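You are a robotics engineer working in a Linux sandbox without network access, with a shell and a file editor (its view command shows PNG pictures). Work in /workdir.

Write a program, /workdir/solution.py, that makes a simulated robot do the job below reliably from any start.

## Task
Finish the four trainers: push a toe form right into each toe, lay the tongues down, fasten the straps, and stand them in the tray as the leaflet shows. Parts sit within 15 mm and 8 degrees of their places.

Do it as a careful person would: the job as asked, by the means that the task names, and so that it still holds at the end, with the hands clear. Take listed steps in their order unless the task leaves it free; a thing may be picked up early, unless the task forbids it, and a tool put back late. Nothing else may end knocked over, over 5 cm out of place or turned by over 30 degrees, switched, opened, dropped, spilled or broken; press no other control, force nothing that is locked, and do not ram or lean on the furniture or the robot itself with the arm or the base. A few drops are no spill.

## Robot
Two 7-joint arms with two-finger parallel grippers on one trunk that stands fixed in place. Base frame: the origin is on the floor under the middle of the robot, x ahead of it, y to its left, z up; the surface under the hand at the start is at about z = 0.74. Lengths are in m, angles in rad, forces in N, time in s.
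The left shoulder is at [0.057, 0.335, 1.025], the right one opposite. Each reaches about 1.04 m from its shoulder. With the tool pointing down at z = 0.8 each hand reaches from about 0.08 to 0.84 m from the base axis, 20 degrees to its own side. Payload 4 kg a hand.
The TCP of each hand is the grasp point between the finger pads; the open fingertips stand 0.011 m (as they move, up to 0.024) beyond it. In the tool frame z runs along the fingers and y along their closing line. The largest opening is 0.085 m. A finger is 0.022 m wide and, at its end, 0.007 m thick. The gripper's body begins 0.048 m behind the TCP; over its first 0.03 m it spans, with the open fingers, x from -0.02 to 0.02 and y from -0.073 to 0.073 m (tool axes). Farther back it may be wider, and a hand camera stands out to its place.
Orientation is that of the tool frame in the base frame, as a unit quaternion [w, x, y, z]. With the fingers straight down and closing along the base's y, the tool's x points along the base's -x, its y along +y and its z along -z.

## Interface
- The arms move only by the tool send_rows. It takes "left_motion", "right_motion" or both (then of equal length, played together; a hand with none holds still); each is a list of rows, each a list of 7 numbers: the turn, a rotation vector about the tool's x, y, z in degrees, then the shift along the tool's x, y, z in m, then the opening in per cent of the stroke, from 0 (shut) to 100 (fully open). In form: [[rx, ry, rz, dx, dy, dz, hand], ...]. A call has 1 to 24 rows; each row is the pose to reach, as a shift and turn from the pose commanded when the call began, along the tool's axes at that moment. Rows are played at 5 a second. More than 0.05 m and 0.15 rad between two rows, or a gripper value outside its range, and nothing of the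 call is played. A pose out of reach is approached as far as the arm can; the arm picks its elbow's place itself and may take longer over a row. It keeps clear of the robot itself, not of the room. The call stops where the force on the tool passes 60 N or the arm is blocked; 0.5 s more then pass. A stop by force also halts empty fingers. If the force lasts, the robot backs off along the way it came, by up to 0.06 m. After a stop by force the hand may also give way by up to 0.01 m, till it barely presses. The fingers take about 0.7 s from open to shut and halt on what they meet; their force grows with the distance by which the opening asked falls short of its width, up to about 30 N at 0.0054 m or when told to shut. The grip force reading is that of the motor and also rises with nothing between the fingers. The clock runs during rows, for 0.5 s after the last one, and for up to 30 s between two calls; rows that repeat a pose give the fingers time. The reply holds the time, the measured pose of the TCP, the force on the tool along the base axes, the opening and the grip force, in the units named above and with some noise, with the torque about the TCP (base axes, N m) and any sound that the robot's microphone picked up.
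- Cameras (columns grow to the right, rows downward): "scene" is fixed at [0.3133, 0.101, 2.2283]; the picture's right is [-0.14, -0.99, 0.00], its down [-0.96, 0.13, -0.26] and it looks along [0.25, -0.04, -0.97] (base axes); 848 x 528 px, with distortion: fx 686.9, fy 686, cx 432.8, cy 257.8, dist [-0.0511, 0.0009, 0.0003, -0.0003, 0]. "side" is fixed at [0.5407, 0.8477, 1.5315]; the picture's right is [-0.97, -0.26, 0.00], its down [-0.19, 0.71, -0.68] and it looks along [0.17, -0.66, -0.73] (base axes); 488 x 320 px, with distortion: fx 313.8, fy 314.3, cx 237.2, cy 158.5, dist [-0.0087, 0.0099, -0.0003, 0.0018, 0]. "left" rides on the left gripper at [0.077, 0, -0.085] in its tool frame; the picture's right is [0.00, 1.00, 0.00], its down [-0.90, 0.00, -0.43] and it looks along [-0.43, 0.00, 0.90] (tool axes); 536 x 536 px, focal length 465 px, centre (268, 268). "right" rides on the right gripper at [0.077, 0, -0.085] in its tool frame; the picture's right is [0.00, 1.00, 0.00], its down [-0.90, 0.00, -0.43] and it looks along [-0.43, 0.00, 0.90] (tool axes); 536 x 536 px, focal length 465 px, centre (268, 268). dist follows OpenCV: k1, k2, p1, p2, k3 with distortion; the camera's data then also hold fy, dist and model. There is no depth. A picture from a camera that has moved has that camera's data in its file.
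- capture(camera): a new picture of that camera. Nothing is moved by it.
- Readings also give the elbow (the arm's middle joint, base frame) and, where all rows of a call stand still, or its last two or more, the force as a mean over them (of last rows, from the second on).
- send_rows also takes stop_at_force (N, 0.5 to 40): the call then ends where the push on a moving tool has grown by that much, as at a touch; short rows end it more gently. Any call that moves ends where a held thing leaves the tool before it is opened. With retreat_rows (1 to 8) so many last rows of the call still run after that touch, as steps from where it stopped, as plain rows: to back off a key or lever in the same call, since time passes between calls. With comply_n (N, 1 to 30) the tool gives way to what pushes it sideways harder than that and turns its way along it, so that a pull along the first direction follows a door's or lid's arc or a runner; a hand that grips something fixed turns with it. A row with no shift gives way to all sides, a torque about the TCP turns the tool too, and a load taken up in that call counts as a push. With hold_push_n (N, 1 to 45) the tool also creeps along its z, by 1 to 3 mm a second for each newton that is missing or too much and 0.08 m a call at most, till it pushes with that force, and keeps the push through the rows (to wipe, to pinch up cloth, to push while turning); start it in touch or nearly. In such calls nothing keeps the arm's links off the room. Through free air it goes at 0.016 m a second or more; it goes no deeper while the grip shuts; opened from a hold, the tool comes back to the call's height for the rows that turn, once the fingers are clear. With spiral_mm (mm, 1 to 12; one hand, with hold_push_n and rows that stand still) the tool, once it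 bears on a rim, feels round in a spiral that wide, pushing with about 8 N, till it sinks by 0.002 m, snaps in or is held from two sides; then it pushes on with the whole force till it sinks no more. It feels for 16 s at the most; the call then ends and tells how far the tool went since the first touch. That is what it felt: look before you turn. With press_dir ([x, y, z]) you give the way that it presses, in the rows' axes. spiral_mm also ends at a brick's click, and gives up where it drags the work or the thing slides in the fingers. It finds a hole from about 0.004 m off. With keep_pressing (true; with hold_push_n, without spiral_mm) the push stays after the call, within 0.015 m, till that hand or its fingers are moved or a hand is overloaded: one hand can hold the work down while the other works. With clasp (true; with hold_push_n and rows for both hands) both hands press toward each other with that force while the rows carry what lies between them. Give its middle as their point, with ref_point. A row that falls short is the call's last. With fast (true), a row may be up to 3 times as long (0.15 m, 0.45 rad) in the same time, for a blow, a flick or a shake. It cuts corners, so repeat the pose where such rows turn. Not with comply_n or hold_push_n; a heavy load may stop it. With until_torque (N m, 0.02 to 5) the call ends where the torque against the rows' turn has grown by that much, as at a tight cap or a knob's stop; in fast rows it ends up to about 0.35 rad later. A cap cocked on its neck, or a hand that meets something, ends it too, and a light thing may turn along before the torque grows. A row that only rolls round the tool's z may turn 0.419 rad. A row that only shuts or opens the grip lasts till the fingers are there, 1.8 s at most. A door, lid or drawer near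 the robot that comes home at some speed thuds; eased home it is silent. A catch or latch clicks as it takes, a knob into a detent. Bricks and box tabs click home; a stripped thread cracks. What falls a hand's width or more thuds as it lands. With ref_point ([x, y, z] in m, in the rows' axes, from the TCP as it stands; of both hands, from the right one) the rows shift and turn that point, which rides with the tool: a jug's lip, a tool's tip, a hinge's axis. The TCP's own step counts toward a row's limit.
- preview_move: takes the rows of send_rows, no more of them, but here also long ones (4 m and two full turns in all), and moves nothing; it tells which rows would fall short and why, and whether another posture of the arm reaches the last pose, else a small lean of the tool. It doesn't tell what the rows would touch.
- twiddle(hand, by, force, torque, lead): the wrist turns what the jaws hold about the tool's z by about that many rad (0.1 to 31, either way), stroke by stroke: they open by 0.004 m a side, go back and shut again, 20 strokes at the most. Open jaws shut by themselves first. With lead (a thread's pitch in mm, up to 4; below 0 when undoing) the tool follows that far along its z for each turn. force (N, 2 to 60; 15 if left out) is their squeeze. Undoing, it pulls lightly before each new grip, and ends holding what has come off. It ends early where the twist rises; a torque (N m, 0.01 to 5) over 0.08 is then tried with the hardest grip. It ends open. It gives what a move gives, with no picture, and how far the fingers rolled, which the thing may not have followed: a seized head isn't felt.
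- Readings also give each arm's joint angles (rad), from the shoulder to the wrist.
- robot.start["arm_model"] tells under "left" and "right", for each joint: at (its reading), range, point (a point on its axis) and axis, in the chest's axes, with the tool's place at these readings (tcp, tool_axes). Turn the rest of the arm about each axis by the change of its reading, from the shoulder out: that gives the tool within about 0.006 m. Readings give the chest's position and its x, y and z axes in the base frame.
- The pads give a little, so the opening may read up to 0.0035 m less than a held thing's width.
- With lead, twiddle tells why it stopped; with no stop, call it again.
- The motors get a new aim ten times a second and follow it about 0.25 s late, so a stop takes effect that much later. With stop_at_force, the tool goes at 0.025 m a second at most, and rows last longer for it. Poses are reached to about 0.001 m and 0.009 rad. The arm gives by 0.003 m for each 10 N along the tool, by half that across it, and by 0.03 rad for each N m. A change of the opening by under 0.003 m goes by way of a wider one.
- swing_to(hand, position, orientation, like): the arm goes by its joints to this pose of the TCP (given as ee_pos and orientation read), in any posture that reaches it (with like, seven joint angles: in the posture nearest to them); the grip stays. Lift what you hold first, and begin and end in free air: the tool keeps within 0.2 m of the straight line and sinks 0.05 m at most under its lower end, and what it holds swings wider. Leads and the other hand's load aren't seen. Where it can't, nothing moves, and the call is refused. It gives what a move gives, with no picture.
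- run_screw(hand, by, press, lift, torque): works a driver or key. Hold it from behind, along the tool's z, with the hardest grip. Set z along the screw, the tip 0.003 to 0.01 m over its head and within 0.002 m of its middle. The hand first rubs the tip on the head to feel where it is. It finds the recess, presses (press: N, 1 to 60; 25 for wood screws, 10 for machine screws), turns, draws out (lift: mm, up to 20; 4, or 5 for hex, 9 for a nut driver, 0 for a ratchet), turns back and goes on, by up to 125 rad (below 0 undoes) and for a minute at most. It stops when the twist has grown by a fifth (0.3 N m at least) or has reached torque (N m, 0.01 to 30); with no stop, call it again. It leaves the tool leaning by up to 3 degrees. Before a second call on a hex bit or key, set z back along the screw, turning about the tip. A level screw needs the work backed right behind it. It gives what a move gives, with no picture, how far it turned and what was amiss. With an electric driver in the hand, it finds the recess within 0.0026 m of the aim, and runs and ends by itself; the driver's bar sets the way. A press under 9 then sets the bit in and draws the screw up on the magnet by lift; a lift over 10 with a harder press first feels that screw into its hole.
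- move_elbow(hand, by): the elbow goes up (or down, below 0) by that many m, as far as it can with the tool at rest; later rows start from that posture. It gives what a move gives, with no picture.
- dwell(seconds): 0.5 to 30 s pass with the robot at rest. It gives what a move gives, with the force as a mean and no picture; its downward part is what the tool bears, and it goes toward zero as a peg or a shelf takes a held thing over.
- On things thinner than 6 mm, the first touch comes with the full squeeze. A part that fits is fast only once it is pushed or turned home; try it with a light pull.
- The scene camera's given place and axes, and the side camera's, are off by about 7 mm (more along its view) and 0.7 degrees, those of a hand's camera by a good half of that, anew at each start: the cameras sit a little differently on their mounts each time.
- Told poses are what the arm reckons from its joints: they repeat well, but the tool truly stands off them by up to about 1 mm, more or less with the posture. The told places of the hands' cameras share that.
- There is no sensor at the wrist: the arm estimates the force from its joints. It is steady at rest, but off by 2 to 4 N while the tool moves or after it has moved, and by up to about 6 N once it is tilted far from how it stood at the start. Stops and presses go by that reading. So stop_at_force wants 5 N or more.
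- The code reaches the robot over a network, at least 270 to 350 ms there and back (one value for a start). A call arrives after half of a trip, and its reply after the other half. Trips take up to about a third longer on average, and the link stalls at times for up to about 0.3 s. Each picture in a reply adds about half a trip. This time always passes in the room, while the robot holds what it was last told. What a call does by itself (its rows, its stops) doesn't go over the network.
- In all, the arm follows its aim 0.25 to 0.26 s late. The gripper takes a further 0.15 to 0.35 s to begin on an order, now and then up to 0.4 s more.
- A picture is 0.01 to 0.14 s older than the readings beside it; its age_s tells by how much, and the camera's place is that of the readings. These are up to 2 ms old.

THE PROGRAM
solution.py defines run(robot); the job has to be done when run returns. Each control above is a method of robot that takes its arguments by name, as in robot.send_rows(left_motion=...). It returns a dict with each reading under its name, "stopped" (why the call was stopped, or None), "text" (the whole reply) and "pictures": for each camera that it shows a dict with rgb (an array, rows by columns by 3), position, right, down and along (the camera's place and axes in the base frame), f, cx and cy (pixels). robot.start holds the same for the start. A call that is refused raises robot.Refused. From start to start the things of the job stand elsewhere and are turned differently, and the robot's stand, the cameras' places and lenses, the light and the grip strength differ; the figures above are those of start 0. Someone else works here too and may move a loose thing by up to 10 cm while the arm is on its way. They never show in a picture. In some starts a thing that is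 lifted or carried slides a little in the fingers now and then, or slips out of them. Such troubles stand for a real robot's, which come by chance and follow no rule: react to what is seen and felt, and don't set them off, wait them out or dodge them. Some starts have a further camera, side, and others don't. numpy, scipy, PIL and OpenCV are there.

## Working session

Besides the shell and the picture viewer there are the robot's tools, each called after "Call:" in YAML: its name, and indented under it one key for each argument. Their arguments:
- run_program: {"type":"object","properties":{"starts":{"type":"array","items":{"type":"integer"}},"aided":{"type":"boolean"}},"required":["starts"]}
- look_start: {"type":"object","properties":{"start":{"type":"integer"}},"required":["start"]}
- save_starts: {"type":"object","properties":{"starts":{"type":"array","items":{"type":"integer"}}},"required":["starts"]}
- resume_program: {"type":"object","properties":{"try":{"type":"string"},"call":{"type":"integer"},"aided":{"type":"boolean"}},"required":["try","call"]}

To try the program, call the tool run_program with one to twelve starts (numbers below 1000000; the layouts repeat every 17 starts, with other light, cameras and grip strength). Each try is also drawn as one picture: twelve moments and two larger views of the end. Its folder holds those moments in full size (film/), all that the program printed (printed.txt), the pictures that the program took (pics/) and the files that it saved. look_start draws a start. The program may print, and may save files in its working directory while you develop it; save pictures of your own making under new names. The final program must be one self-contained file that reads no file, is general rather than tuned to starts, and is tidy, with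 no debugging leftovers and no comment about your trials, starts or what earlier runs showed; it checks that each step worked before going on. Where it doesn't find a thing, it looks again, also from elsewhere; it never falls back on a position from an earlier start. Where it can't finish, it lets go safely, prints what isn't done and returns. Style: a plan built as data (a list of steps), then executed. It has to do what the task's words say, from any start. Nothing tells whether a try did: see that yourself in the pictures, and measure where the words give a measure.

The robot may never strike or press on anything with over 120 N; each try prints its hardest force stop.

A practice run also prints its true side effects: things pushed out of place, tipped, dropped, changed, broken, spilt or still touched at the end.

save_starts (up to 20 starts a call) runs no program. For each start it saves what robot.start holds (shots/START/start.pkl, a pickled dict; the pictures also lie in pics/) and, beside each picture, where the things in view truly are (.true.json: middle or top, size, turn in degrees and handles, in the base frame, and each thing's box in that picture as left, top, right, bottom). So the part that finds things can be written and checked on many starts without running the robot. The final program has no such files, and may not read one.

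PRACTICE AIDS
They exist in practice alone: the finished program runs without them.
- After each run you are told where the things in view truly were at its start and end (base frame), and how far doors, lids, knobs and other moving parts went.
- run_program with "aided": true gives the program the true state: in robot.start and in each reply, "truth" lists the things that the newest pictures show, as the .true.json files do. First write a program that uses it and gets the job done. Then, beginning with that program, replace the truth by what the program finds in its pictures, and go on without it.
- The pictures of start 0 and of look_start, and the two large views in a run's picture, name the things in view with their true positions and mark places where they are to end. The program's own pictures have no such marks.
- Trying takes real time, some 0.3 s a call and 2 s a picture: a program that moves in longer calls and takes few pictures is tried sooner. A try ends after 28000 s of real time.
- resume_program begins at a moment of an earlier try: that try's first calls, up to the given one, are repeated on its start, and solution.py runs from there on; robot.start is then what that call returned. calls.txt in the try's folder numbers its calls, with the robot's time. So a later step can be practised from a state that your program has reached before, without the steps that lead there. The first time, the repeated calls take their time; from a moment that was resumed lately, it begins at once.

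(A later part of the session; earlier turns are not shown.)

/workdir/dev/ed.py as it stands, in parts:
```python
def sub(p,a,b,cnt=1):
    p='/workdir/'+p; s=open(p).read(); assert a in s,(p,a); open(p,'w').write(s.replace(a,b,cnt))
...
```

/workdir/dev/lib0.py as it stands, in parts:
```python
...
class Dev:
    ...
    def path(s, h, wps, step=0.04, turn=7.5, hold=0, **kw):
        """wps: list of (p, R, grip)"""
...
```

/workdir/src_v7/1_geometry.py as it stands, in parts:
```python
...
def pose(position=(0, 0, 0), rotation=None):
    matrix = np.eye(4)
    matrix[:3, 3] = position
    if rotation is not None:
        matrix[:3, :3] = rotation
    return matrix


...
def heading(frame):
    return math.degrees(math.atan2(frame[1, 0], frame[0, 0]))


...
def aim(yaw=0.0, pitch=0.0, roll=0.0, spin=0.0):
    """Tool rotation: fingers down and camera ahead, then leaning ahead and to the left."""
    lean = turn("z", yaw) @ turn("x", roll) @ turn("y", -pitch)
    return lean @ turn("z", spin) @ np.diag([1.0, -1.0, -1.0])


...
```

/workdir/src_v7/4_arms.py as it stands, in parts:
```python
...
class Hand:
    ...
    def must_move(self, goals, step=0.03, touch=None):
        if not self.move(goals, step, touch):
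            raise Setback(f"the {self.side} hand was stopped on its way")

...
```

```bash
cd /workdir && cat src/8_*.py
```

```text
# ---------------------------------------------------------------------------------- the work

def require(chosen, what):
    if not chosen:
        raise Setback(f"found no way to {what}")
    return chosen


class Worker:
    def __init__(self, robot):
        self.hands = [Hand(robot, side) for side in HANDS]
        self.tries, self.seats = Counter(), {}
        self.bench = Bench()
        self.bench.table = Table(0.0, *(hand.arm.shoulder[1] * 1.4 for hand in self.hands[::-1]))

    # Getting about

    def rise(self, hand):
        goal = self.bench.planner().raised(hand, hand.asked_pose, Leg([], hand.gap))
        rise = goal[2, 3] - hand.pose[2, 3]
        if rise > 0.01:
            hand.must_move([over(hand, hand.asked_pose, rise), goal], 0.02)

    def travel(self, hand, goal, posture):
        planner = self.bench.planner()
        self.rise(hand)
        if planner.swing_is_clear(hand, posture) and hand.swing(goal, posture):
            return
        resting = planner.posture_for(hand, hand.rest, [])[1]
        if not (planner.swing_is_clear(hand, resting) and hand.swing(hand.rest, resting)):
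            hand.must_move([pose(hand.rest[:3, 3], hand.asked_pose[:3, :3])])
            hand.swing(hand.rest, resting)
        if not (planner.swing_is_clear(hand, posture) and hand.swing(goal, posture)):
            hand.must_move([goal])

    def retire(self, hand):
        if math.dist(hand.pose[:3, 3], hand.rest[:3, 3]) > 0.02:
            self.travel(hand, hand.rest, self.bench.planner().posture_for(hand, hand.rest, [])[1])

    def begin(self, chosen, what):
        """Take the hand to the start of a motion, with the other hand out of its way."""
        hand = require(chosen, what).hand
        for other in self.hands:
            if other is not hand:
                self.retire(other)
        self.rise(hand)
        hand.set_gap(chosen.legs[0].gap)
        self.travel(hand, chosen.entry, chosen.posture)
        return hand, [leg.goals for leg in chosen.legs]

    def best(self, family, thing, *details, hands=None):
        return self.bench.planner(thing).best(
            option for hand in hands or self.hands for option in family(hand, thing, *details))

    # Looking

    def face(self, spot, height, hands=None, yaws=None):
        options = [replace(option, cost=option.cost + 2 * abs(spot[1] - hand.pose[1, 3]))
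                   for hand in hands or self.hands
                   for option in looks(hand, np.asarray(spot), height, self.bench.table, yaws)]
        return self.begin(self.bench.planner().best(options), "look there")[0]

    def survey_views(self, thorough):
        """(hand, spot, yaws); views that are turned against each other tie down a camera's mount."""
        for hand in self.hands:
            y = hand.arm.shoulder[1]
            views = [(0.76, 0.1, None), (0.78, y + 0.1, None), (0.72, y, None),
                     (0.70, 1.3 * y + 0.06, [math.copysign(60, y)]),
                     (0.72, 0.5 * y + 0.04, [math.copysign(30, -y)])]
            if thorough:
                views = [(0.95, y - 0.1, None), (0.95, y + 0.25, None), (0.65, y + 0.3, None),
                         (0.62, y - 0.1, None)]
            yield from ((hand, (*spot, TABLE_Z), yaws) for *spot, yaws in views)

    def survey(self):
        """Calibrate the hand cameras and find the table and everything on it."""
        shots = []
        for thorough in (False, True):
            for hand, spot, yaws in self.survey_views(thorough):
                with suppress(Setback):
                    shots.append((hand, self.face(spot, 0.55, [hand], yaws).capture()))
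            for hand in self.hands:
                hand.mount = calibrate_mount([shot for by, shot in shots if by is hand])
            if self.bench.discover([Picture(shot, by.mount, FULL_GAP) for by, shot in shots]):
                break
        if not self.bench.tray:
            raise Setback("the tray was not found")
        self.read_label()

    def read_label(self):
        """Turn the tray's frame round if the wall that faces the robot bears no label."""
        tray = self.bench.tray
        for distance in (0.30, 0.25, 0.35):
            hand = self.begin(self.bench.planner().best(
                option for hand in self.hands for option in label_looks(hand, tray, distance)),
                "read the tray's label")[0]
            contrast = label_contrast(hand.picture(), tray)
            if contrast and not 1.12 < contrast < 1.35:
                break
        if not contrast:
            raise Setback("the tray's wall could not be seen")
        if contrast < 1.22:
            tray.pose = tray.pose @ level(0, 0, 180)

    def show(self, thing, spot, height):
        """A picture of a spot, with the poses brought up to date; None if the thing is not in it."""
        picture = self.face(spot, height).picture()
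        return picture if thing in self.bench.track(picture, thing) else None

    def search(self, thing):
        """Look for a thing round where it was, then over the whole table."""
        spots = {spot for thorough in (False, True)
                 for _, spot, yaws in self.survey_views(thorough) if not yaws}
        spots = sorted(spots, key=lambda spot: math.dist(spot, thing.pose[:3, 3]))
        if not any(self.show(thing, spot, 0.55) for spot in [thing.pose[:3, 3], *spots]):
            self.bench.missing.discard(thing)
            if thing in self.bench.forms:
                self.bench.forms.remove(thing)
            raise Setback(f"the {thing} is nowhere to be seen")

    def look_at(self, thing):
        """A picture from right over a thing, with all poses brought up to date."""
        x, z, height = {Form: (0, 20, 0.34), Shoe: (-30, 55, 0.39), Tray: (0, 15, 0.55)}[type(thing)]
        for _ in range(3):
            for lost in list(self.bench.missing):
                if lost in self.bench.missing:
                    self.search(lost)
            before = thing.pose
            picture = self.show(thing, carry(before, mm(x, 0, z)), height)
            if not picture:
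                self.bench.missing.add(thing)
            elif apart(before, thing.pose)[0] < 0.03:
                return picture
        raise Setback(f"lost sight of the {thing}")

    def inspect(self, shoe):
        """See how far the work on a shoe has come; a laid tongue hides the form."""
        picture = self.look_at(shoe)
        shoe.tongue_down, shoe.strapped = closures(picture, shoe)
        if shoe.seat and not shoe.tongue_down:
            shoe.seat = form_seat(picture, shoe)

    def glance(self, hand, thing):
        """Make sure from close by that a thing is still where the hand is heading for it."""
        picture = hand.picture()
        mask = picture.besides(self.bench.loose(thing) + hand.held())
        if picture.in_view(thing, mask) > 0.15:
            best = fit(thing, [(picture, mask)], 0.004, 0.001)[0]
            if picture.score(thing, mask) <= max(0.72 * best, 0):
                raise Setback(f"the {thing} is not where it was")

    # Holding things

    def let_go(self, hand):
        """Open the fingers; returns the thing, now believed to stand right below."""
        (thing,), hand.load = hand.held(), None
        hand.set_gap(max(hand.gap + 0.01, hand.grip.opening))
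        floor = TRAY_FLOOR if self.bench.tray.holds(thing.pose[:3, 3]) else 0
        resting = level(*thing.pose[:2, 3], heading(thing.pose), TABLE_Z + floor)
        if isinstance(thing, Form):
            self.bench.forms.append(thing)
        else:
            thing = next(shoe for shoe in self.bench.shoes if str(shoe) == str(thing))
        thing.pose = resting
        return thing

    def put_back(self, hand):
        """Take the held thing back the way it came and stand it where it was."""
        start, *way = hand.trail
        hand.move([tool for tool in way[::-1] if math.dist(tool[:3, 3], start[:3, 3]) > 0.02])
        hand.move([start], 0.005, touch=6)

    def recover(self):
        """After a setback: put down gently what the hands still hold and bring them up."""
        for hand in self.hands:
            if hand.load:
                hand.move([hand.asked_pose] * 3)
                if hand.feels_something():
                    self.put_back(hand)
                self.bench.missing.add(self.let_go(hand))
            with suppress(Setback):
                self.rise(hand)

    # Toe forms

    def carry_form(self, form, chosen):
        """Pick a form up and take it to where it is wanted; returns the legs that are left."""
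        hand, (hover, down, lift, way, arrive, *_) = self.begin(chosen, "pick up a toe form")
        hand.must_move(hover)
        self.glance(hand, form)
        deeper = shifted(down[-1], z=-0.002 * min(len(self.bench.fruitless), 3))
        self.bench.fruitless.append(chosen)
        if not hand.move([deeper], 0.005, touch=8) and hand.pose[2, 3] > down[-1][2, 3] + 0.004:
            raise Setback("the fingers came down on something")
        hand.take(form, chosen.purpose[0])
        self.bench.forms.remove(form)
        hand.feel_hold()
        hand.must_move(subdivided(hand.asked_pose, lift, 0.013) + way + arrive, 0.041)
        hand.feel_hold()
        self.bench.fruitless.clear()
        return chosen.legs[5:]

    def move_form(self, form, chosen):
        hand, (lower, away, leave) = chosen.hand, self.carry_form(form, chosen)
        hand.must_move(lower.goals[:1])
        hand.move(lower.goals[1:], 0.005, touch=6)
        self.let_go(hand)
        hand.must_move(away.goals[1:], 0.012)
        hand.must_move(leave.goals)

    def insert_form(self, form, shoe, chosen):
        hand, shoe.seat = chosen.hand, Seat()
        near, lodge, *fork, _ = self.carry_form(form, chosen)
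        self.glance(hand, shoe)
        hand.must_move(near.goals, 0.015)
        hand.set_gap(hand.asked_gap - 0.0035, WAIST)
        if not hand.move(lodge.goals, 0.005, touch=8) and hand.pose[2, 3] > lodge.goals[0][2, 3] + 0.008:
            raise Setback(f"the form did not go into the {shoe}")
        hand.load = None
        self.work_fork(hand, fork)

    def plan_delivery(self, planner, form, ways_in):
        """The motion that takes a form from where it lies to one of the ways into a shoe."""
        return cheapest(planner.linked(pick, way_in) for way_in in ways_in
                        if (pick := planner.best(picks(way_in.hand, form, [way_in.purpose]))))

    def tray_spots(self, planner, form, way_in):
        """(rough cost, whether it can go on from there, form at a free place in the tray)."""
        def stretch(thing):
            return max(math.dist(way_in.hand.arm.shoulder, thing.pose[:3, 3]), 0.68)

        spots = []
        for bay, x, yaw in itertools.product(range(4), (-0.055, 0, 0.055), range(0, 360, 15)):
            there = Form(self.bench.tray.bay(bay) @ level(x, 0, yaw))
            if planner.room_for(there.cloud()) < 0.006:
                continue
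            cost = np.dot(apart(form.pose, there.pose), (8, 0.01)) - 8 * x + 3 * abs(bay - 1.5)
            if pick := planner.best(picks(way_in.hand, there, [way_in.purpose])):
                onward = pick.cost + np.dot(apart(pick.entry, way_in.entry), (8, 0.02))
                spots.append((cost + onward, True, there))
            elif stretch(there) < stretch(form) - 0.02:
                spots.append((cost + 18 * stretch(there), False, there))
        return sorted(spots, key=lambda spot: spot[0])

    def plan_staging(self, planner, form, ways_in):
        """The motion that sets a form down in the tray, turned for a grip from behind."""
        def with_spots(pick):
            for cost, final, there in spots:
                if down := planner.best(set_downs(pick.hand, pick.purpose, there.pose)):
                    yield pick, replace(down, cost=down.cost + pick.purpose.cost + cost), final and there

        grips = list(itertools.islice(planner.ranked(
            option for hand in self.hands for option in picks(hand, form, CARRY_GRIPS)), 12))
        spots = self.tray_spots(planner, form, ways_in[0]) if grips else []
        pairs = sorted((pair for pick in grips for pair in itertools.islice(with_spots(pick), 4)),
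                       key=lambda pair: pair[0].cost + pair[1].cost)
        moves = (planner.linked(pick, down) for pick, down, there in pairs
                 if not there or self.plan_delivery(planner, there, ways_in[:1]))
        return cheapest(itertools.islice(filter(None, moves), 8))

    def plan_nudge(self, planner, form):
        """The first of the fewest and surest pushes that leave a form where it can be gripped."""
        hand = min(self.hands, key=lambda hand: math.dist(hand.arm.shoulder, form.pose[:3, 3]))
        wrists = np.array([carry(grip.tool, (0, 0, -hand.arm.wrist)) for grip in CARRY_GRIPS])
        queue, reached, numbers = [], {}, itertools.count()

        def branch(start, spent, first):
            for spot, trail in slides(start):
                stretch = np.linalg.norm(carry(trail[-1], wrists) - hand.arm.shoulder, axis=1).min()
                outlook = 3 + 100 * max(0, stretch + 0.05 - hand.arm.reach)
                heapq.heappush(queue, (spent + outlook, next(numbers), first, (spent, spot, trail)))

        def hindrance(trail):
            """Only a short push may brush the form against its neighbours."""
            swept = np.vstack([carry(frame, Form.surface * 0.9) for frame in trail[1:]])
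            if not self.bench.table.bears(swept):
                return math.inf
            room = planner.room_for(swept)
            return ramp(room, 0.008, 0.001) if room > 0.001 else 5 if len(trail) <= 4 else math.inf

        branch(form.pose, 0, None)
        while queue and len(reached) < 150:
            *_, first, slide = heapq.heappop(queue)
            if not slide:
                return first
            spent, spot, trail = slide
            cell = (*np.round(trail[-1][:2, 3] / 0.015), round(heading(trail[-1]) / 12))
            if (cell in reached or math.isinf(spent := spent + hindrance(trail))
                    or not (push := planner.best(nudges(hand, spot, trail)))):
                continue
            spent, reached[cell] = spent + push.cost / 2, first or push
            grips = list(itertools.takewhile(bool, (
                planner.best(picks(hand, Form(frame), CARRY_GRIPS)) for frame in trail[:-3:-1])))
            if grips:
                outlook = sum(grip.cost for grip in grips) / 3 + 4 * (2 - len(grips))
                heapq.heappush(queue, (spent + outlook, next(numbers), reached[cell], None))
            branch(trail[-1], spent + 1, reached[cell])
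        firsts = [first for *_, first, slide in sorted(queue) if not slide]
        return next(iter(firsts or reached.values()), None)

    def nudge_form(self, form, chosen):
        hand, (hover, down, push, away, leave) = self.begin(chosen, "get at a toe form")
        hand.must_move(hover)
        self.glance(hand, form)
        hand.must_move(down, 0.005, touch=8)
        if hand.move(push, 0.005, touch=8):
            form.pose = chosen.purpose
            hand.must_move(away, 0.012)
            hand.must_move(leave)

    def handiest_form(self, ways_in):
        hand = ways_in[0].hand

        def effort(form):
            planner = self.bench.planner(form)
            if self.plan_delivery(planner, form, ways_in):
                return self.tries[form] - 6
            if self.bench.tray.holds(form.pose[:3, 3]):
                return self.tries[form] - 4
            pick = planner.best(picks(hand, form, CARRY_GRIPS))
            other_side = abs(form.pose[1, 3] - hand.arm.shoulder[1]) > 0.35
            return self.tries[form] / 3 + (pick.cost / 4 if pick else 2) + 5 * other_side

        if not self.bench.forms:
            self.bench.forms.append(Form(self.bench.tray.pose))
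            self.bench.missing.update(self.bench.forms)
        return min(self.bench.forms, key=effort)

    def put_form_in(self, shoe):
        """Lead a form into the shoe; first push or turn it till it can be gripped from behind."""
        def plan_ways_in():
            ways = [self.best(insertions, shoe, grip) for grip in LEAD_GRIPS]
            return require(list(filter(None, ways)), f"reach into the {shoe}")

        for _ in range(10):
            form = self.handiest_form(plan_ways_in())
            self.tries[form] += 1
            self.look_at(form)
            planner, ways_in = self.bench.planner(form), plan_ways_in()
            if delivery := self.plan_delivery(planner, form, ways_in):
                return self.insert_form(form, shoe, delivery)
            if staging := self.plan_staging(planner, form, ways_in):
                self.move_form(form, staging)
            else:
                self.nudge_form(form, self.plan_nudge(planner, form))
        raise Setback("got no toe form into the hand")

    def work_fork(self, hand, legs):
        for leg, touch in zip(legs, (12, 12, None)):
            hand.set_gap(leg.gap)
            hand.move(leg.goals, 0.005 if touch else 0.008, touch)
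        self.rise(hand)

    def ease_form(self, shoe, family):
        chosen = self.best(family, shoe)
        hand = self.begin(chosen, f"reach into the {shoe}")[0]
        self.glance(hand, shoe)
        self.work_fork(hand, chosen.legs)

    # Work on a shoe

    def stroke(self, shoe, family, force, *details):
        chosen = self.best(family, shoe, *details)
        hand, (lead, stroke, away, _) = self.begin(chosen, f"work on the {shoe}")
        hand.must_move(lead)
        self.glance(hand, shoe)
        hand.move(stroke, 0.005, touch=force)
        if math.dist(hand.pose[:3, 3], stroke[-1][:3, 3]) < 0.015:
            hand.set_gap(chosen.legs[2].gap)
            hand.set_gap(chosen.legs[1].gap)
            hand.must_move(away, 0.02)
        self.rise(hand)
        return chosen

    def fill(self, shoe):
        """Bring the form one stage on, by another means if the last one gained nothing."""
        self.make_room(shoe)
        seat, before = shoe.seat, self.seats.get(shoe)
        stalled = seat and before and seat.standing == before.standing and (
            seat.shortfall >= before.shortfall - 4)
        self.seats[shoe], self.tries[shoe] = seat, self.tries[shoe] + 1 if stalled else 0
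        if not seat:
            return self.put_form_in(shoe)
        push = partial(self.stroke, shoe, form_pushes, 12, seat)
        press = partial(self.stroke, shoe, form_presses, 9, seat)
        edge = partial(self.stroke, shoe, heel_strokes, 9)
        if seat.standing:
            means = [partial(self.ease_form, shoe, family)
                     for family in (form_easings, form_tippings, form_easings)] + [push]
        elif seat.shortfall > 55 or seat.shortfall > 46 and abs(seat.skew) > 7:
            means = [edge, edge, push]
        elif seat.shortfall > 46:
            means = [push, edge]
        else:
            means = [press, push] if 4.5 < seat.shortfall < 15 else [push, press]
        return means[self.tries[shoe] % len(means)]()

    def lay_tongue(self, shoe):
        self.make_room(shoe)
        self.bench.fruitless.append(self.stroke(shoe, tongue_strokes, 7))
        shoe.tongue_down = True

    def fasten_strap(self, shoe):
        self.make_room(shoe)
        self.bench.fruitless.append(self.stroke(shoe, strap_strokes, 9))
        shoe.strapped = True

    # Moving shoes

    def move_shoe(self, shoe, chosen):
        hand, (hover, down, lift, way, lower, away, leave) = self.begin(chosen, f"move the {shoe}")
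        grip = chosen.purpose[0]
        hand.must_move(hover)
        self.glance(hand, shoe)
        hand.must_move(down, 0.005, touch=12)
        hand.take(shoe, grip)
        for goals, step in ((lift, 0.012), (way + lower[:1], 0.03)):
            hand.feel_hold()
            hand.must_move(goals, step)
        hand.feel_hold()
        hand.move([shifted(lower[-1], z=-0.002)], 0.005, touch=7)
        self.let_go(hand)
        hand.must_move(away[1:], 0.012)
        hand.must_move(leave)

    def work_cost(self, planner, shoe):
        """The cost of the work that is left to do on a shoe where it stands."""
        families = [] if shoe.seat else [insertions]
        families += [] if shoe.filled else [heel_strokes, form_pushes, form_presses]
        families += [] if shoe.tongue_down else [tongue_strokes]
        families += [] if shoe.strapped else [
            lambda hand, at: strap_strokes(hand, replace(at, tongue_down=True))]
        families += [lambda hand, at: shoe_moves(hand, replace(at, tongue_down=True, strapped=True),
                                                 at.pose, SHOE_GRIPS, [0.04])]
        worst = 0
        for family in families:
            chosen = planner.best(option for hand in self.hands for option in family(hand, shoe))
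            if not chosen:
                return math.inf
            worst = max(worst, chosen.cost)
        return worst

    def make_room(self, shoe):
        """Slide a shoe to a place nearby if the work cannot be done where it stands."""
        planner = self.bench.planner(shoe)
        if math.isfinite(self.work_cost(planner, shoe)):
            return
        yaw = heading(shoe.pose)
        changes = sorted((math.hypot(x, y, straighten * yaw) / 40, x, y, straighten)
                         for x in range(-120, 61, 20) for y in range(-90, 91, 15)
                         for straighten in (0, 0.5, 1))
        moves = []
        for cost, x, y, straighten in changes:
            there = replace(shoe, pose=level(*(shoe.pose[:2, 3] + mm(x, y)), yaw * (1 - straighten),
                                             TABLE_Z))
            if planner.room_for(there.cloud()) < 0.006 or not self.bench.table.bears(there.cloud()):
                continue
            cost += self.work_cost(planner, there)
            if math.isfinite(cost):
                move = (self.best(shoe_moves, shoe, there.pose, SHOE_GRIPS, (0.008, 0.04))
                        or self.best(shoe_moves, shoe, there.pose, COLLAR_GRIPS, (0,)))
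                moves += [(cost + move.cost, move)] if move else []
            if len(moves) == 15:
                break
        self.move_shoe(shoe, min(moves, key=lambda entry: entry[0], default=(0, None))[1])
        self.look_at(shoe)

    def bay_of(self, shoe):
        return self.bench.tray.bay(BAY_ORDER.index((shoe.colour, shoe.side)))

    def stands_in_bay(self, shoe):
        distance, angle = apart(shoe.pose, self.bay_of(shoe))
        return distance < 0.008 and angle < 4

    def plan_carry(self, shoe):
        """The move into the shoe's bay, or into another bay from which that one can be reached."""
        planner, goal = self.bench.planner(shoe), self.bay_of(shoe)

        def move(start, end):
            return planner.best(option for hand in self.hands for option in shoe_moves(
                hand, replace(shoe, pose=start), end, SHOE_GRIPS, (0.04, 0.125, 0.19)))

        direct = move(shoe.pose, goal)
        if direct:
            return direct
        stops = [self.bench.tray.bay(bay) @ level(0, 0, yaw) for bay in range(4) for yaw in (0, 180)]
        relays = [(first.cost + second.cost, first) for stop in stops
                  if planner.room_for(replace(shoe, pose=shifted(stop, z=0.03)).cloud()) > 0
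                  and (first := move(shoe.pose, stop)) and (second := move(stop, goal))]
        return min(relays, key=lambda entry: entry[0], default=(0, None))[1]

    def put_in_tray(self, shoe):
        self.look_at(self.bench.tray)
        self.move_shoe(shoe, self.plan_carry(shoe))
```

```bash
cd /workdir && cat dev/log.py dev/x4.py dev/build.sh dev/env.py dev/s.py dev/p.sh dev/d.sh dev/ed.py dev/show.py
```

```text
# ======================= development logging (not part of the solution) =======================
import pickle as _pk, copy as _cp, time as _tm, traceback as _tb, sys as _sys
class _Spy:
    def __init__(s, r): s.r = r; s.start = r.start; s.Refused = r.Refused; s.n = 0; s.t = 0; s.truth = []; s.prev = {}; s.worker = None; s.hold = (None,); s.setbacks = 0
    def __getattr__(s, name):
        f = getattr(s.r, name)
        def call(**kw):
            s.n += 1
            try: rep = f(**kw)
            except s.r.Refused as e:
                print(f'   #{s.n} REFUSED {name} {e}'); raise
            s.t = rep.get('t', s.t)
            if rep.get('truth'): s.truth = rep['truth']; s.watch()
            odd = [l for l in rep['text'].split('\n') if l and not l.startswith(('left_', 'right_', 'chest', 't:', 'stops so')) and 'joints allow' not in l]
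            if name != 'capture' and (odd or rep['stopped']):
                h = kw.get('hand') or ('left' if 'left_motion' in kw else 'right')
                print(f'   #{s.n} {name}', ' | '.join(odd)[:260], rep[h + '_contact_force'])
            if name != 'capture' and s.worker and s.truth and hasattr(s.worker, 'bench'):
                try: s.detail(name, kw, rep)
                except Exception as e: print('LOG', repr(e))
            if name == 'capture':
                w = s.worker; h = [h for h in w.hands if h.side == kw['camera']][0]
                stack = [f.name for f in _tb.extract_stack()][::-1]
                tag = '<'.join(n for n in stack[1:stack.index('run')] if n not in ('capture', 'picture', 'call', 'show', 'wrapper', '<listcomp>', '<genexpr>'))
                dump = lambda t: (type(t).__name__, {k: v for k, v in vars(t).items() if k != 'seat'})
                _pk.dump(dict(tag=tag, t=s.t, shot={k: v for k, v in rep['pictures'][h.side].items() if k != 'rgb'}, side=h.side, mount=h.mount, gap=h.gap, load=dump(h.load) if h.load else None, things=[dump(t) for t in w.bench.things()], truth=s.truth), open(f'cap_{s.n:03d}.pkl', 'wb'))
            return rep
        return call
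    def detail(s, name, kw, rep):
        side = kw.get('hand') or ('left' if 'left_motion' in kw else 'right'); h = [h for h in s.worker.hands if h.side == side][0]
        w, x, y, z = rep[side + '_orientation']; T = pose(rep[side + '_ee_pos'], Rotation.from_quat((x, y, z, w)).as_matrix())
        stack = [f for f in _tb.extract_stack() if hasattr(Worker, f.name)]
        out = f'#{s.n} t{s.t:.0f} {stack[-1].name}:{stack[-1].lineno} {side[0]} {np.round(T[:3,3],3)} g{1000*rep[side + "_finger_gap"]:.1f} F{rep[side + "_contact_force"]}'
        near = sorted((t for t in s.truth if 'yaw' in t and t['name'] != 'pair tray'), key=lambda t: math.dist(t['centre'], T[:3, 3]))
        if h.load:
            want = 'toe form' if isinstance(h.load, Form) else str(h.load); P = T @ h.load.pose
            t = [t for t in near if t['name'] == want]
            if t:
                t = t[0]; off = np.round(1000 * carry(inverse(P), t['centre']) - (0, 0, 20 if want == 'toe form' else 53)); tilt = t['tilt'] - math.degrees(math.acos(min(1, P[2, 2])))
                out += f' inhand {off} dtilt {tilt:.0f} dyaw {wrapped(t["yaw"] + 90 - heading(P)):.0f}'
                key = np.r_[off, tilt / 2]
                if s.hold[0] is not h.load: s.hold = (h.load, np.zeros(4))
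                if np.abs(key - s.hold[1]).max() > 4: print('      INHAND', out); s.hold = (h.load, key)
        shoe = [t for t in near if t['name'].endswith('trainer')]
        if shoe and math.dist(shoe[0]['centre'], T[:3, 3]) < 0.16:
            k = [k for k in s.worker.bench.shoes if str(k) == shoe[0]['name']]
            if k: out += ' | ' + s.about(k[0])
        open('detail.txt', 'a').write(out + '\n')
    def watch(s):
        k = 0
        for t in s.truth:
            if 'yaw' not in t: continue
            key = t['name']
            if key == 'toe form':
                key += str(k); k += 1
                if sum(u['name'] == 'toe form' for u in s.truth) < 4: continue
            p = np.array(t['centre']); q = s.prev.get(key); s.prev[key] = p
            if q is not None and np.linalg.norm(p - q) > 0.006 and q[2] < 0.80 and p[2] < 0.80 and not any(h.load and math.dist(h.pose[:3, 3], q) < 0.07 for h in s.worker.hands):
                print(f'      #{s.n} TRUE MOVE {key} {q} -> {p} yaw {t["yaw"]} tilt {t["tilt"]}')
    def about(s, thing):
        name = {'form': 'toe form', 'tray': 'pair tray'}.get(str(thing), str(thing))
        out = f'{thing} ({thing.pose[0,3]:.3f},{thing.pose[1,3]:.3f},{heading(thing.pose):.0f})'
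        ts = [t for t in s.truth if t['name'] == name]
        if not ts: return out
        t = min(ts, key=lambda t: math.dist(t['centre'][:2], thing.pose[:2, 3])); T = level(*t['centre'][:2], t['yaw'] + 90, 0.74)
        out += ' err(%.1f,%.1f,%.1f) z%.3f tilt%s' % (*(thing.pose[:2, 3] - T[:2, 3]) * 1000, wrapped(heading(thing.pose) - heading(T)), t['foot_top_z'][0], t['tilt'])
        if isinstance(thing, Shoe):
            out += ' T/S ' + str([k['now'] for part in ('tongue', 'strap') for k in s.truth if k['name'] == name[:-7] + part])
            for f in s.truth:
                if f['name'] == 'toe form' and math.dist(f['centre'], t['centre']) < 0.075:
                    out += f" form {np.round(carry(inverse(T), f['centre']) * 1000)} t{f['tilt']} y{wrapped(f['yaw'] - t['yaw']):.0f}"
        return out
def _wrap(name, spy):
    f = getattr(Worker, name)
    def show(a):
        if isinstance(a, Motion):
            R = a.legs[0].goals[-1]; g = a.purpose[0] if isinstance(a.purpose, tuple) else a.purpose
            pred = f' -> ({g[0,3]:.3f},{g[1,3]:.3f},{heading(g):.0f})' if isinstance(g, np.ndarray) else ''
            return pred + f'[{a.hand.side} cost {a.cost:.1f} at {np.round(R[:3,3],3)} yaw {heading(R):.0f} tilt {math.degrees(math.acos(-R[2,2])):.0f} roll {math.degrees(math.asin(R[2,1])):.0f}]'
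        return getattr(a, 'side', None) if isinstance(a, Hand) else getattr(a, '__name__', str(a))
    def wrapper(self, *a, **k):
        if name not in ('look_at', 'inspect'): print(f'#{spy.n} t{spy.t:.0f} {name}', *[show(x) for x in a if not isinstance(x, np.ndarray)])
        r = f(self, *a, **k)
        if name == 'look_at': print(f'  #{spy.n} saw', spy.about(a[0]))
        if name == 'inspect': print('       state', *(('None', 0) if not a[0].seat else ('UP', 0) if a[0].seat.standing else (a[0].seat.shortfall, a[0].seat.skew)), int(a[0].tongue_down), int(a[0].strapped))
        if name == 'recover':
            spy.setbacks = spy.setbacks + 1
            if spy.setbacks > 14: raise RuntimeError('too many setbacks')
        return r
    setattr(Worker, name, wrapper)
_run = run
def run(robot):
    spy = _Spy(robot); init = Worker.__init__
    def spied(self, r): spy.worker = self; init(self, r)
    Worker.__init__ = spied
    for n in ('look_at', 'inspect', 'move_form', 'insert_form', 'put_back', 'nudge_form', 'put_form_in', 'stroke', 'ease_form', 'move_shoe', 'search', 'recover', 'read_label', 'right_shoe', 'right_form'):
        if hasattr(Worker, n): _wrap(n, spy)
    try: _run(spy)
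    except Exception: print(_tb.format_exc())
    print('END', spy.n, 'calls', spy.t, 's; cpu', round(_tm.process_time()))
    print('\n' * 2490)


# ================= experiment: steering and drops =================
import random as _rd
np.set_printoptions(precision=3, suppress=True, linewidth=200)
def _run(spy):
    W = Worker(spy); B = W.bench; W.survey(); rng = _rd.Random(int(1e6 * B.tray.pose[0, 3]))
    def forms_true(): return [t for t in spy.truth if t['name'] == 'toe form']
    def tp(t): return level(*t['centre'][:2], t['yaw'] + 90, max(t['foot_top_z'][0], 0.74))
    look = W.look_at
    def quick_look(thing):
        if not isinstance(thing, Form): return look(thing)
        thing.pose = tp(min(forms_true(), key=lambda t: math.dist(t['centre'], thing.pose[:3, 3])))
    W.look_at = quick_look; W.glance = lambda hand, thing: None
    shoes = sorted(B.shoes, key=lambda s: -s.pose[1, 3]); shoe = shoes[1]
    carry_out(W, Step('fill', shoe, W.fill, lambda s: s.filled))
    def tail():
        t = [t for t in spy.truth if t['name'] == str(shoe)][0]; shoe.pose = tp(t)
        f = min(forms_true(), key=lambda f: math.dist(f['centre'], t['centre']))
        return 1000 * carry(inverse(shoe.pose), f['centre'])[1] - 55 * math.sin(math.radians(f['yaw'] - t['yaw']))
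    def steer(y1, gap, z, xin, k):
        y0 = tail(); print('STEER', round(y0), '->', y1, 'gap', gap, 'z', z, 'x', xin, 'k', k)
        def at(x, y, z): return (x, y, z, aim(0, 8, k * y))
        fam = lambda hand, s: [strokes(hand, s, s, 0, [at(-32, 0, 125)], [at(-32, 0, z), at(-25, y0, z), at(xin, y0, z), at(xin, y1, z), at(-26, y1, z)], [at(-32, 0, z), at(-32, 0, 125)], (gap, gap))]
        hand, (lead, stroke, away, _) = W.begin(W.best(fam, shoe), 'steer'); hand.must_move(lead)
        for g in stroke:
            hand.move([g], 0.005, touch=10); print('    ', spy.about(shoe).split('trainer')[1][20:], round(hand.gap * 1000))
        hand.move(away, 0.01); W.rise(hand)
    if shoe.filled:
        for side, gap, z, xin, k in ((1, 0.024, 55, -8, 0.8), (-1, 0.024, 52, -6, 0.8), (1, 0.020, 56, -6, 0)):
            with suppress(Setback):
                steer(21 * side, 0.022, 54, -7, 0.8); W.inspect(shoe)
                steer(-3 * side, gap, z, xin, k); print('RESULT tail', round(tail()))
    drops = [0]; odd = []
    things = B.things; B.things = lambda *but: things(*but) + odd
    def drop(form, target, chosen):
        hand, (hover, down, lift, way, arrive, near, *_) = W.begin(chosen, 'pick')
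        hand.must_move(hover + down, 0.02); hand.take(form, chosen.purpose[0]); B.forms.remove(form)
        path = subdivided(hand.asked_pose, lift, 0.013) + way + arrive * 8 + subdivided(arrive[-1], near, 0.015)
        k = rng.randrange(5, len(path)); hand.move(path[:k - 3], 0.041); part = (path + [path[-1]] * 3)[k - 3:k + 3]
        rows = [np.r_[Rotation.from_matrix(c[:3, :3]).as_rotvec(degrees=True), c[:3, 3], 53 if i < 2 else 70].tolist() for i, c in enumerate(inverse(hand.asked_pose) @ np.array(part))]
        before = [t['centre'] for t in forms_true() if t['centre'][2] < 0.79 or any(math.dist(t['centre'], o.pose[:3, 3]) < 0.04 for o in odd)]
        F = path[k] @ hand.load.pose; hand.load = None
        hand.read(spy.send_rows(**{hand.side + '_motion': rows})); hand.asked_pose, hand.asked_gap = hand.pose, 0.0595
        hand.move([hand.pose] * 6); hand.set_gap(0.085); W.rise(hand); W.retire(hand); drops[0] += 1
        new = [t for t in forms_true() if all(math.dist(t['centre'], b) > 0.012 for b in before)]
        print(f'DROP #{spy.n} row {k}/{2 + len(way)} at', F[:3, 3], 'dip %.0f' % math.degrees(math.acos(F[2, 2])), 'rel', (1000 * carry(inverse(target.pose), F[:3, 3])).round(), 'front', B.table.front.round(3), '=>', [(t['centre'], t['yaw'], t['tilt']) for t in new])
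        for t in new[:1]:
            near_shoe = min(B.shoes, key=lambda s: math.dist(s.pose[:3, 3], t['centre']))
            print('     by', near_shoe, (1000 * carry(inverse(near_shoe.pose), t['centre'])).round(), 'tray', (1000 * carry(inverse(B.tray.pose), t['centre'])).round(), [k['now'] for k in spy.truth if k['name'].endswith(('strap', 'tongue'))])
            if t['centre'][2] < 0.7: continue
            if t['tilt'] < 3 and t['centre'][2] < 0.77: B.forms.append(Form(tp(t))); continue
            odd.append(Form(level(*t['centre'][:2], t['yaw'] + 90, t['centre'][2] - 0.02)))
            spot = np.array(t['centre'])
            for yaw, slant in ((0, 8), (50, 35), (-50, 35)):
                for h in sorted(W.hands, key=lambda h: abs(h.arm.shoulder[1] - spot[1] + yaw / 250)):
                    m = B.planner().best([o for o in looks(h, spot, 0.34, B.table, [yaw]) if o.cost - abs(yaw) / 60 > slant / 10 - 0.35])
                    if m: W.begin(m, 'look')[0].capture(); break
    W.insert_form = drop
    while B.forms and drops[0] < 8:
        try: W.put_form_in(rng.choice([s for s in shoes if s is not shoe and any(abs(f.pose[1, 3] - s.pose[1, 3]) < 0.45 for f in B.forms) and W.best(insertions, s)]))
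        except Setback as e: print('SETBACK', e); W.recover(); drops[0] += 1
#!/bin/bash
# build.sh [log] : concatenates src/ into solution.py, with the development logging if asked
cd /workdir; cat src/*.py > solution.py; for x in "$@"; do cat dev/$x.py >> solution.py; done; python3 -c "import ast;ast.parse(open('solution.py').read())" && wc -l solution.py
"""loads the parts in src/ as one module namespace, for offline tests"""
import glob,sys,pickle,json,time
sys.path.insert(0,'/workdir/dev')
exec(compile(''.join(open(f).read() for f in sorted(glob.glob('/workdir/src/*.py'))),'solution','exec'))
from mont import mont
np.set_printoptions(precision=3,suppress=True,linewidth=220)
def true_pose(t): return level(t['centre'][0],t['centre'][1],t['yaw']+90,t['foot_top_z'][0])
def overlay(P,rgb,things):
    im=rgb[:,:,::-1].copy()
    for t in things:
        if t is None: continue
        c=P.draw(t); c[c==1]=0
        e=(c!=np.roll(c,1,0))|(c!=np.roll(c,1,1)); im[e]=(0,0,255)
    return im
class FakeRobot:
    class Refused(Exception): pass
    def __init__(s,start): s.start=start
def layout(s):
    T={}
    for f in sorted(glob.glob(f'/workdir/shots/{s}/pics/*.true.json')):
        j=json.load(open(f)); j=j['things'] if isinstance(j,dict) and 'things' in j else j
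        for t in j:
            if 'yaw' in t: T[(t['name'],round(t['centre'][0],2),round(t['centre'][1],2))]=t
    T=list(T.values())
    shoes=[Shoe(true_pose(t),t['name'].split()[0],1 if 'right' in t['name'] else -1) for t in T if t['name'].endswith('trainer')]
    forms=[Form(true_pose(t)) for t in T if t['name']=='toe form']
    tray=[Tray(true_pose(t)) for t in T if 'tray' in t['name']][0]
    R=FakeRobot(pickle.load(open(f'/workdir/shots/{s}/start.pkl','rb')))
    return R,shoes,forms,tray,Table(0.486 if tray.pose[0,3]<0.675 else 0.536,-0.482,0.782)
def caps(run):
    """the captures of a run: dicts with rgb filled in, keyed by call number"""
    fs=sorted(glob.glob(f'/workdir/runs/{run}/cap_*.pkl'),key=lambda f:int(f.split('_')[-1][:-4]))
    ps=sorted((p for p in glob.glob(f'/workdir/runs/{run}/pics/*.png') if '/000_' not in p),key=lambda p:int(p.split('/')[-1].split('_')[0]))
    out={}
    for f,p in zip(fs,ps):
        d=pickle.load(open(f,'rb')); [v.pop(q,0) for k,v in d['things'] for q in ('filled','shortfall','skew','seat')]; d['png']=p; out[int(f.split('_')[-1][:-4])]=d
    assert len(fs)==len(ps),(len(fs),len(ps))
    return out
def rgb_of(d): return cv2.imread(d['png'])[:,:,::-1].copy()
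def pic_of(d): return Picture(dict(d['shot'],rgb=rgb_of(d)),d['mount'],d['gap'])
def worker_at(run,n):
    d=caps(run)[n]; s=int(run.split('start')[1])%17
    R,shoes,forms,tray,table=layout(s); W=Worker(R); B=W.bench; B.table=table
    for k,v in d['things']:
        t=globals()[k](**v)
        if k=='Shoe': B.shoes.append(t)
        elif k=='Form': B.forms.append(t)
        elif k=='Tray': B.tray=t
        else: B.leaflet=t
    return W,B,d
def desc(t): return f'{t} ({t.pose[0,3]:.3f},{t.pose[1,3]:.3f},{t.pose[2,3]:.3f},{heading(t.pose):.0f})'
"""s.py RUN [start ...] : one compact line per try"""
import sys,re,glob
run=sys.argv[1]; want=sys.argv[2:]
for d in sorted(glob.glob(f'/workdir/runs/{run}_start*')):
    s=d.split('_start')[1]
    if want and s not in want: continue
    o=[]; last=None; act=None
    for l in open(d+'/printed.txt'):
        l=l.rstrip()
        if not l.strip(' .'): continue
        m=re.match(r'#(\d+) t\d+ (\w+) ?(.*)',l)
        if m:
            n,fn,rest=m.groups()
            k={'insert_form':'P','move_form':'D','put_back':'back','pick_form':'P','set_form_down':'D','nudge_form':'N','search':'?','recover':None,'read_label':None,'move_shoe':'M','ease_form':'E','right_form':'RF','right_shoe':'RS'}.get(fn,fn)
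            if fn=='put_form_in': k='\n  #'+n+' I:'+''.join(w[0] for w in rest.split()[:2])
            if fn=='stroke': k={'heel_strokes':'H','form_pushes':'U','form_presses':'S','tongue_strokes':'T','strap_strokes':'St'}.get(rest.split()[3],rest.split()[3])
            if 'form_tippings' in rest: k='Tip'
            if fn=='move_shoe': k='M'+''.join(w[0] for w in rest.split()[:2])
            if fn=='search': k='?'+''.join(w[0] for w in rest.split()[:2])
            if k: o.append(k); act=fn if fn!='search' else act
            if k in('T','St'): act=None
            continue
        m=re.match(r'  #(\d+) saw (\w)\w+ (\w)\w+ trainer.* form \[(.*?)\] (t\d+ y-?\d+)',l)
        if m:
            st='('+','.join(x.rstrip('.') for x in m.group(4).split())+' '+m.group(5)+')'
            if act in('pick_form','insert_form','stroke','put_form_in','ease_form'): o.append(st if st!=last else '='); last=st; act=None; show=True
            else: show=False
            continue
        if l.startswith('  #') and 'saw' in l: show=False; continue
        if l.startswith('       state'):
            if show and o[-1]!='=': o[-1]+='s'+'/'.join(x.replace('.0','') for x in l.split()[1:3])
            continue
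        if 'TRUE MOVE' in l:
            continue
        if 'INHAND' in l: o.append('~'); continue
        m=re.match(r'   #(\d+) (\w+) (.*)',l)
        if m:
            t=m.group(3); k='t' if 'as much as was asked' in t else 'LEFT' if 'left the' in t or 'leaves' in t else 'reach' if 'out of reach' in t else 'thud' if 'thud' in t else 'click' if 'click' in t else m.group(2)[:3]+':'+t[:40]
            if k!='click': o.append(k+('#'+m.group(1) if k!='t' else ''))
            continue
        if l.startswith('not done'): o.append('ND'); continue
        if l.startswith('END'): o.append('\n  '+l); continue
        if l.startswith(('  File','    ','Traceback')): continue
        o.append('['+l.split(': ')[-1].replace(' trainer','').replace('the ','').replace('is not where it was','moved').replace('found no way to','noway').replace('is nowhere to be seen','unseen').replace('has no proper hold','nohold')[:48]+']')
    out=' '.join(o)
    out=re.sub(r'( \S+(?: \S+){0,9}?)\1{2,}',lambda m:m.group(1)+'...x%d'%(len(m.group(0))//len(m.group(1))),out)
    print('==',s,out)
#!/bin/bash
# p.sh run [from] [to]
cut -c1-400 /workdir/runs/$1/printed.txt | sed 's/the force on the tool changed by as much as was asked; the commanded pose now lies on the row.s line, as far along as the tool got/TOUCH/; s/; the commanded pose is now the measured one//; s/ trainer//g; s/send_rows stopped in //; s/ z0.740 tilt0//' | grep -v '^ *\.*$' | sed -z 's/\n *state/ =/g' | sed -n "${2:-1},${3:-\$}p" | cut -c1-200
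#!/bin/bash
# d.sh run from to : detail lines
awk -v a=$2 -v b=$3 '{n=substr($1,2)+0; if(n>=a&&n<=b) print}' /workdir/runs/$1/detail.txt | sed -E 's/ trainer \([^)]*\)//; s/ z0.740 tilt0//; s/ +/ /g; s/\. / /g; s/\.\]/]/g'
def sub(p,a,b,cnt=1):
    p='/workdir/'+p; s=open(p).read(); assert a in s,(p,a); open(p,'w').write(s.replace(a,b,cnt))
def between(p,a,b,new):
    p='/workdir/'+p; s=open(p).read(); i=s.index(a); j=s.index(b,i) if b else len(s); open(p,'w').write(s[:i]+new+s[j:])
G,SH,V,A,PL,M,B,W,PN=['src/%s.py'%n for n in '1_geometry 2_shapes 3_vision 4_arms 5_planner 6_motions 7_bench 8_worker 9_plan'.split()]
import sys; sys.path.insert(0,'/workdir/dev')
from env import *
# show.py cols size run:n,n,n run:n ...
ims=[]
for a in sys.argv[3:]:
    run,ns=a.split(':'); C=caps(run)
    for n in ns.split(','):
        im=cv2.imread(C[int(n)]['png']); cv2.putText(im,f'{run[4:]} #{n}',(5,20),0,0.7,(0,0,255),2); ims.append(cv2.resize(im,(int(sys.argv[2]),)*2,interpolation=cv2.INTER_AREA))
c=int(sys.argv[1]); ims+=[np.zeros_like(ims[0])]*(-len(ims)%c)
cv2.imwrite('/workdir/v/show.png',np.vstack([np.hstack(ims[i:i+c]) for i in range(0,len(ims),c)]))
```

```bash
cd /workdir && ls runs | tail -20; grep -v "^LOG" runs/032_start102/printed.txt | cut -c1-220 | tail -40; sed -n 175,215p runs/032_start102/calls.txt | cut -c1-260
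```

```text
031_start102
031_start121
031_start124
031_start125
031_start128
031_start129
031_start130
031_start131
031_start132
031_start133
031_start134
031_start135
032_start102
032_start122
032_start125
032_start128
032_start129
032_start132
032_start133
032_start135








































175 451.3 s send_rows
176 453.2 s send_rows
177 454.4 s send_rows
178 456.5 s send_rows
179 458.6 s send_rows
180 460.6 s send_rows
181 462.4 s send_rows
182 465.2 s swing_to
183 468.4 s swing_to
184 468.7 s capture
185 475.1 s swing_to
186 475.4 s capture
187 477.9 s send_rows
188 482.4 s send_rows
189 483.7 s send_rows
190 488.1 s send_rows
191 491.6 s send_rows
192 497.0 s send_rows
193 502.6 s send_rows
194 506.1 s send_rows
```

```bash
cd /workdir && for s in 102 128 133; do echo == $s; grep -v "^LOG" runs/032_start$s/printed.txt | grep -v '^ *\.*$' | cut -c1-330 | grep -A7 -m1 -B3 "stopped on its way"; done; dev/d.sh 032_start102 182 192 | cut -c1-200
```

```text
== 102
DROP #182 row 5/18 at [ 0.73  -0.035  0.82 ] dip 10 rel [ 63. 199.  80.] front 0.488 => [([0.716, -0.043, 0.774], -29.0, 9)]
     by green right trainer [ 49. 190.  34.] tray [  64. -112.   34.] [65.0, 88.0]
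   #187 send_rows the right forearm leant on something, up to 45 N | hardest press of base, trunk or arm so far: 34 N | stopped in row 8 (right hand): the arm was blocked (forearm on something outside); the commanded pose is now the measured one [-2.1, -2.3, -2.5]
SETBACK the right hand was stopped on its way
#187 t478 recover
#187 t478 put_form_in green left trainer
#187 t478 nudge_form form  -> (0.788,-0.136,73)[right cost 0.3 at [ 0.857 -0.162  0.82 ] yaw 14 tilt 20 roll 0]
   #188 send_rows the right forearm leant on something, up to 18 N | hardest press of base, trunk or arm so far: 34 N [-1.6, -0.6, -2.3]
   #189 send_rows the right forearm leant on something, up to 45 N | hardest press of base, trunk or arm so far: 34 N | stopped in row 2 (right hand): the arm was blocked (forearm on something outside); the commanded pose is now the measured one [-1.0, -1.2, -4.3]
SETBACK the right hand was stopped on its way
#189 t484 recover
== 128
DROP #177 row 8/22 at [ 0.65  -0.045  0.892] dip 11 rel [-75. 299. 152.] front 0.484 => [([0.662, -0.057, 0.77], -48.0, 10)]
     by green right trainer [ 22. 154.  30.] tray [  23. -126.   30.] [59.9, 88.0]
   #182 send_rows the right forearm leant on something, up to 24 N | stopped in row 6 (right hand): the force on the tool passed its limit at 60 N (the readings are from after the stop); the commanded pose is now the measured one [0.3, -0.9, -1.2]
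SETBACK the right hand was stopped on its way
#182 t468 recover
#182 t468 put_form_in green right trainer
#182 t468 nudge_form form  -> (0.876,-0.360,129)[right cost 0.7 at [ 0.793 -0.42   0.82 ] yaw -29 tilt 20 roll 0]
   #183 send_rows the right forearm leant on something, up to 10 N [0.3, -1.7, -1.4]
   #184 send_rows the right forearm leant on something, up to 48 N | hardest press of base, trunk or arm so far: 34 N | stopped in row 2 (right hand): the arm was blocked; the commanded pose is now the measured one [0.2, -1.4, -0.8]
SETBACK the right hand was stopped on its way
#184 t472 recover
== 133
#212 t554 move_form form [left cost 21.5 at [0.933 0.539 0.829] yaw -13 tilt 40 roll -0]
   #218 send_rows stopped in row 7 (left hand): the held thing left the tool; the commanded pose is now the measured one [0.0, -0.6, 0.7]
      INHAND #218 t572 carry_form:1659 l [0.921 0.46  0.804] g45.0 F[0.0, -0.6, 0.7] inhand [ 11. -79. -25.] dtilt -0 dyaw -0
SETBACK the left hand was stopped on its way
#218 t572 recover
      INHAND #219 t573 recover:1638 l [0.921 0.466 0.804] g45.0 F[-0.1, 2.9, 1.1] inhand [  9. -74. -25.] dtilt -0 dyaw -1
#221 t577 put_form_in blue right trainer
#221 t577 move_form form [left cost 22.3 at [0.925 0.541 0.828] yaw -14 tilt 50 roll -0]
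#231 t602 move_form form [left cost 10.1 at [0.65  0.123 0.832] yaw -17 tilt 0 roll 0]
DROP #250 row 6/20 at [0.729 0.243 0.817] dip 17 rel [  14. -301.   77.] front 0.488 => [([0.721, 0.224, 0.765], -51.0, 0)]
     by blue left trainer [ 131. -154.   25.] tray [ 64. 156.  25.] [65.7, 88.0]
#182 t465 travel:1488 r [ 0.44 -0.33 1.095] g85.1 F[0.0, -0.4, -0.9]
#183 t468 travel:1488 r [ 0.656 -0.043 0.971] g85.1 F[-1.4, -0.9, -2.4]
#185 t475 travel:1488 r [ 0.612 -0.166 0.97 ] g85.1 F[-2.1, -0.6, -2.3]
#187 t478 travel:1492 r [ 0.49 -0.258 1.048] g85.1 F[-2.1, -2.3, -2.5]
#188 t482 begin:1508 r [ 0.49 -0.259 1.047] g0.0 F[-1.6, -0.6, -2.3]
#189 t484 travel:1492 r [ 0.478 -0.253 1.049] g0.0 F[-1.0, -1.2, -4.3]
#190 t488 travel:1492 r [ 0.465 -0.234 1.048] g0.0 F[-2.1, -2.5, -1.1]
#191 t492 travel:1492 r [ 0.461 -0.246 1.055] g0.0 F[-2.1, -0.9, -1.6]
#192 t497 travel:1492 r [ 0.451 -0.238 1.057] g0.0 F[-4.2, -5.2, -1.8]
```

```bash
cd /workdir && python3 - <<'E'
import sys; sys.path.insert(0,'dev')
from ed import *
sub(W,"hand.must_move([pose(hand.rest[:3, 3], hand.asked_pose[:3, :3])])","hand.must_move([pose(hand.rest[:3, 3], aim(heading(hand.asked_pose)))])")
sub('dev/log.py',"stack = [f for f in _tb.extract_stack() if hasattr(Worker, f.name)]","stack = [f for f in _tb.extract_stack() if hasattr(Worker, f.name) or f.name == '_run']")
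E
cat runs/031_start*/detail.txt | grep -o "travel:[0-9]*" | sort | uniq -c; grep -l "leant" runs/0[23]*/printed.txt
for s in 122 125 132 133 135 102 128 129; do echo == $s; grep -A1 "^DROP" runs/032_start$s/printed.txt | grep -v "^--" | paste - - | sed -E 's/row.*=>//; s/ +/ /g' | cut -c1-150 | grep -v ", 0)\]"; ls runs/032_start$s/cap_* | sed 's/.*cap_//; s/.pkl//' | awk '$1>150' | tr '\n' ' '; echo; done
```

```text
   1570 travel:1451
      2 travel:1454
      5 travel:1455
      5 travel:1456
      5 travel:1457
      2 travel:1458
runs/032_start102/printed.txt
runs/032_start128/printed.txt
== 122
DROP #192 [([0.61, -0.359, 0.865], -97.0, 58)]	 by green left trainer [-32. 1. 125.] tray [ -52. -440. 125.] [64.3, 88.0]
DROP #214 [([0.602, 0.584, 0.805], 41.0, 102)]	 by blue right trainer [-24. 7. 65.] tray [-55. 503. 65.] [64.3, 88.0]
DROP #236 [([0.623, -0.191, 0.804], 22.0, 102)]	 by green right trainer [-20. 7. 64.] tray [ -38. -272. 64.] [64.3, 88.0]
194 196 216 218 238 241 
== 125
DROP #178 [([0.653, -0.205, 0.805], 155.0, 102)]	 by green right trainer [-25. -7. 65.] tray [ -52. -296. 65.] [62.0, 88.0]
DROP #217 [([0.652, -0.201, 0.846], -90.0, 20)]	 by green right trainer [-26. -3. 106.] tray [ -53. -292. 106.] [62.0, 88.0]
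157 180 182 219 221 
== 132
DROP #190 [([0.846, -0.198, 0.751], -179.0, 169)]	 by green right trainer [147. 24. 11.] tray [ 122. -279. 11.] [61.8]
DROP #213 [([0.645, 0.524, 0.816], -14.0, 66)]	 by blue right trainer [-33. 7. 76.] tray [-81. 442. 76.] [61.8]
DROP #273 [([0.675, -0.212, 0.805], 22.0, 105)]	 by green right trainer [-23. 3. 65.] tray [ -49. -294. 65.] [61.8]
192 196 215 217 275 277 
== 133
DROP #200 [([0.602, -0.315, 0.751], 143.0, 169)]	 by green left trainer [-22. 89. 11.] tray [ -32. -387. 11.] [65.7, 88.0]
DROP #260 [([0.637, 0.543, 0.814], -13.0, 63)]	 by blue right trainer [-27. 10. 74.] tray [-34. 471. 74.] [65.7, 88.0]
DROP #309 [([0.623, -0.199, 0.814], -20.0, 67)]	 by green right trainer [-30. 10. 74.] tray [ -16. -271. 74.] [65.7, 88.0]
166 202 204 262 264 311 315 
== 135
DROP #162 [([0.656, -0.382, 0.807], 26.0, 101)]	 by green left trainer [-31. 6. 67.] tray [ -32. -450. 67.] [62.6, 88.0]
DROP #195 [([0.579, 0.445, 0.751], 86.0, 169)]	 by blue left trainer [-24. 86. 11.] tray [-119. 376. 11.] [62.6, 88.0]
DROP #237 [([0.651, -0.375, 0.854], -68.0, 24)]	 by green left trainer [-34. 14. 114.] tray [ -37. -443. 114.] [62.6, 88.0]
164 166 197 199 239 241 
== 102
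DROP #182 [([0.716, -0.043, 0.774], -29.0, 9)]	 by green right trainer [ 49. 190. 34.] tray [ 64. -112. 34.] [65.0, 88.0]
184 186 
== 128
DROP #177 [([0.662, -0.057, 0.77], -48.0, 10)]	 by green right trainer [ 22. 154. 30.] tray [ 23. -126. 30.] [59.9, 88.0]
179 181 
== 129
DROP #198 [([0.761, 0.202, 0.77], -64.0, 9)]	 by blue left trainer [ 117. -173. 30.] tray [ 50. 119. 30.] [60.9, 88.0]
161 200 202 205 
```

```bash
cd /workdir && python3 dev/show.py 4 400 032_start122:216,218,238,241 032_start132:215,217,275,277 032_start133:262,264,311,315
```

```text
(no output)
```

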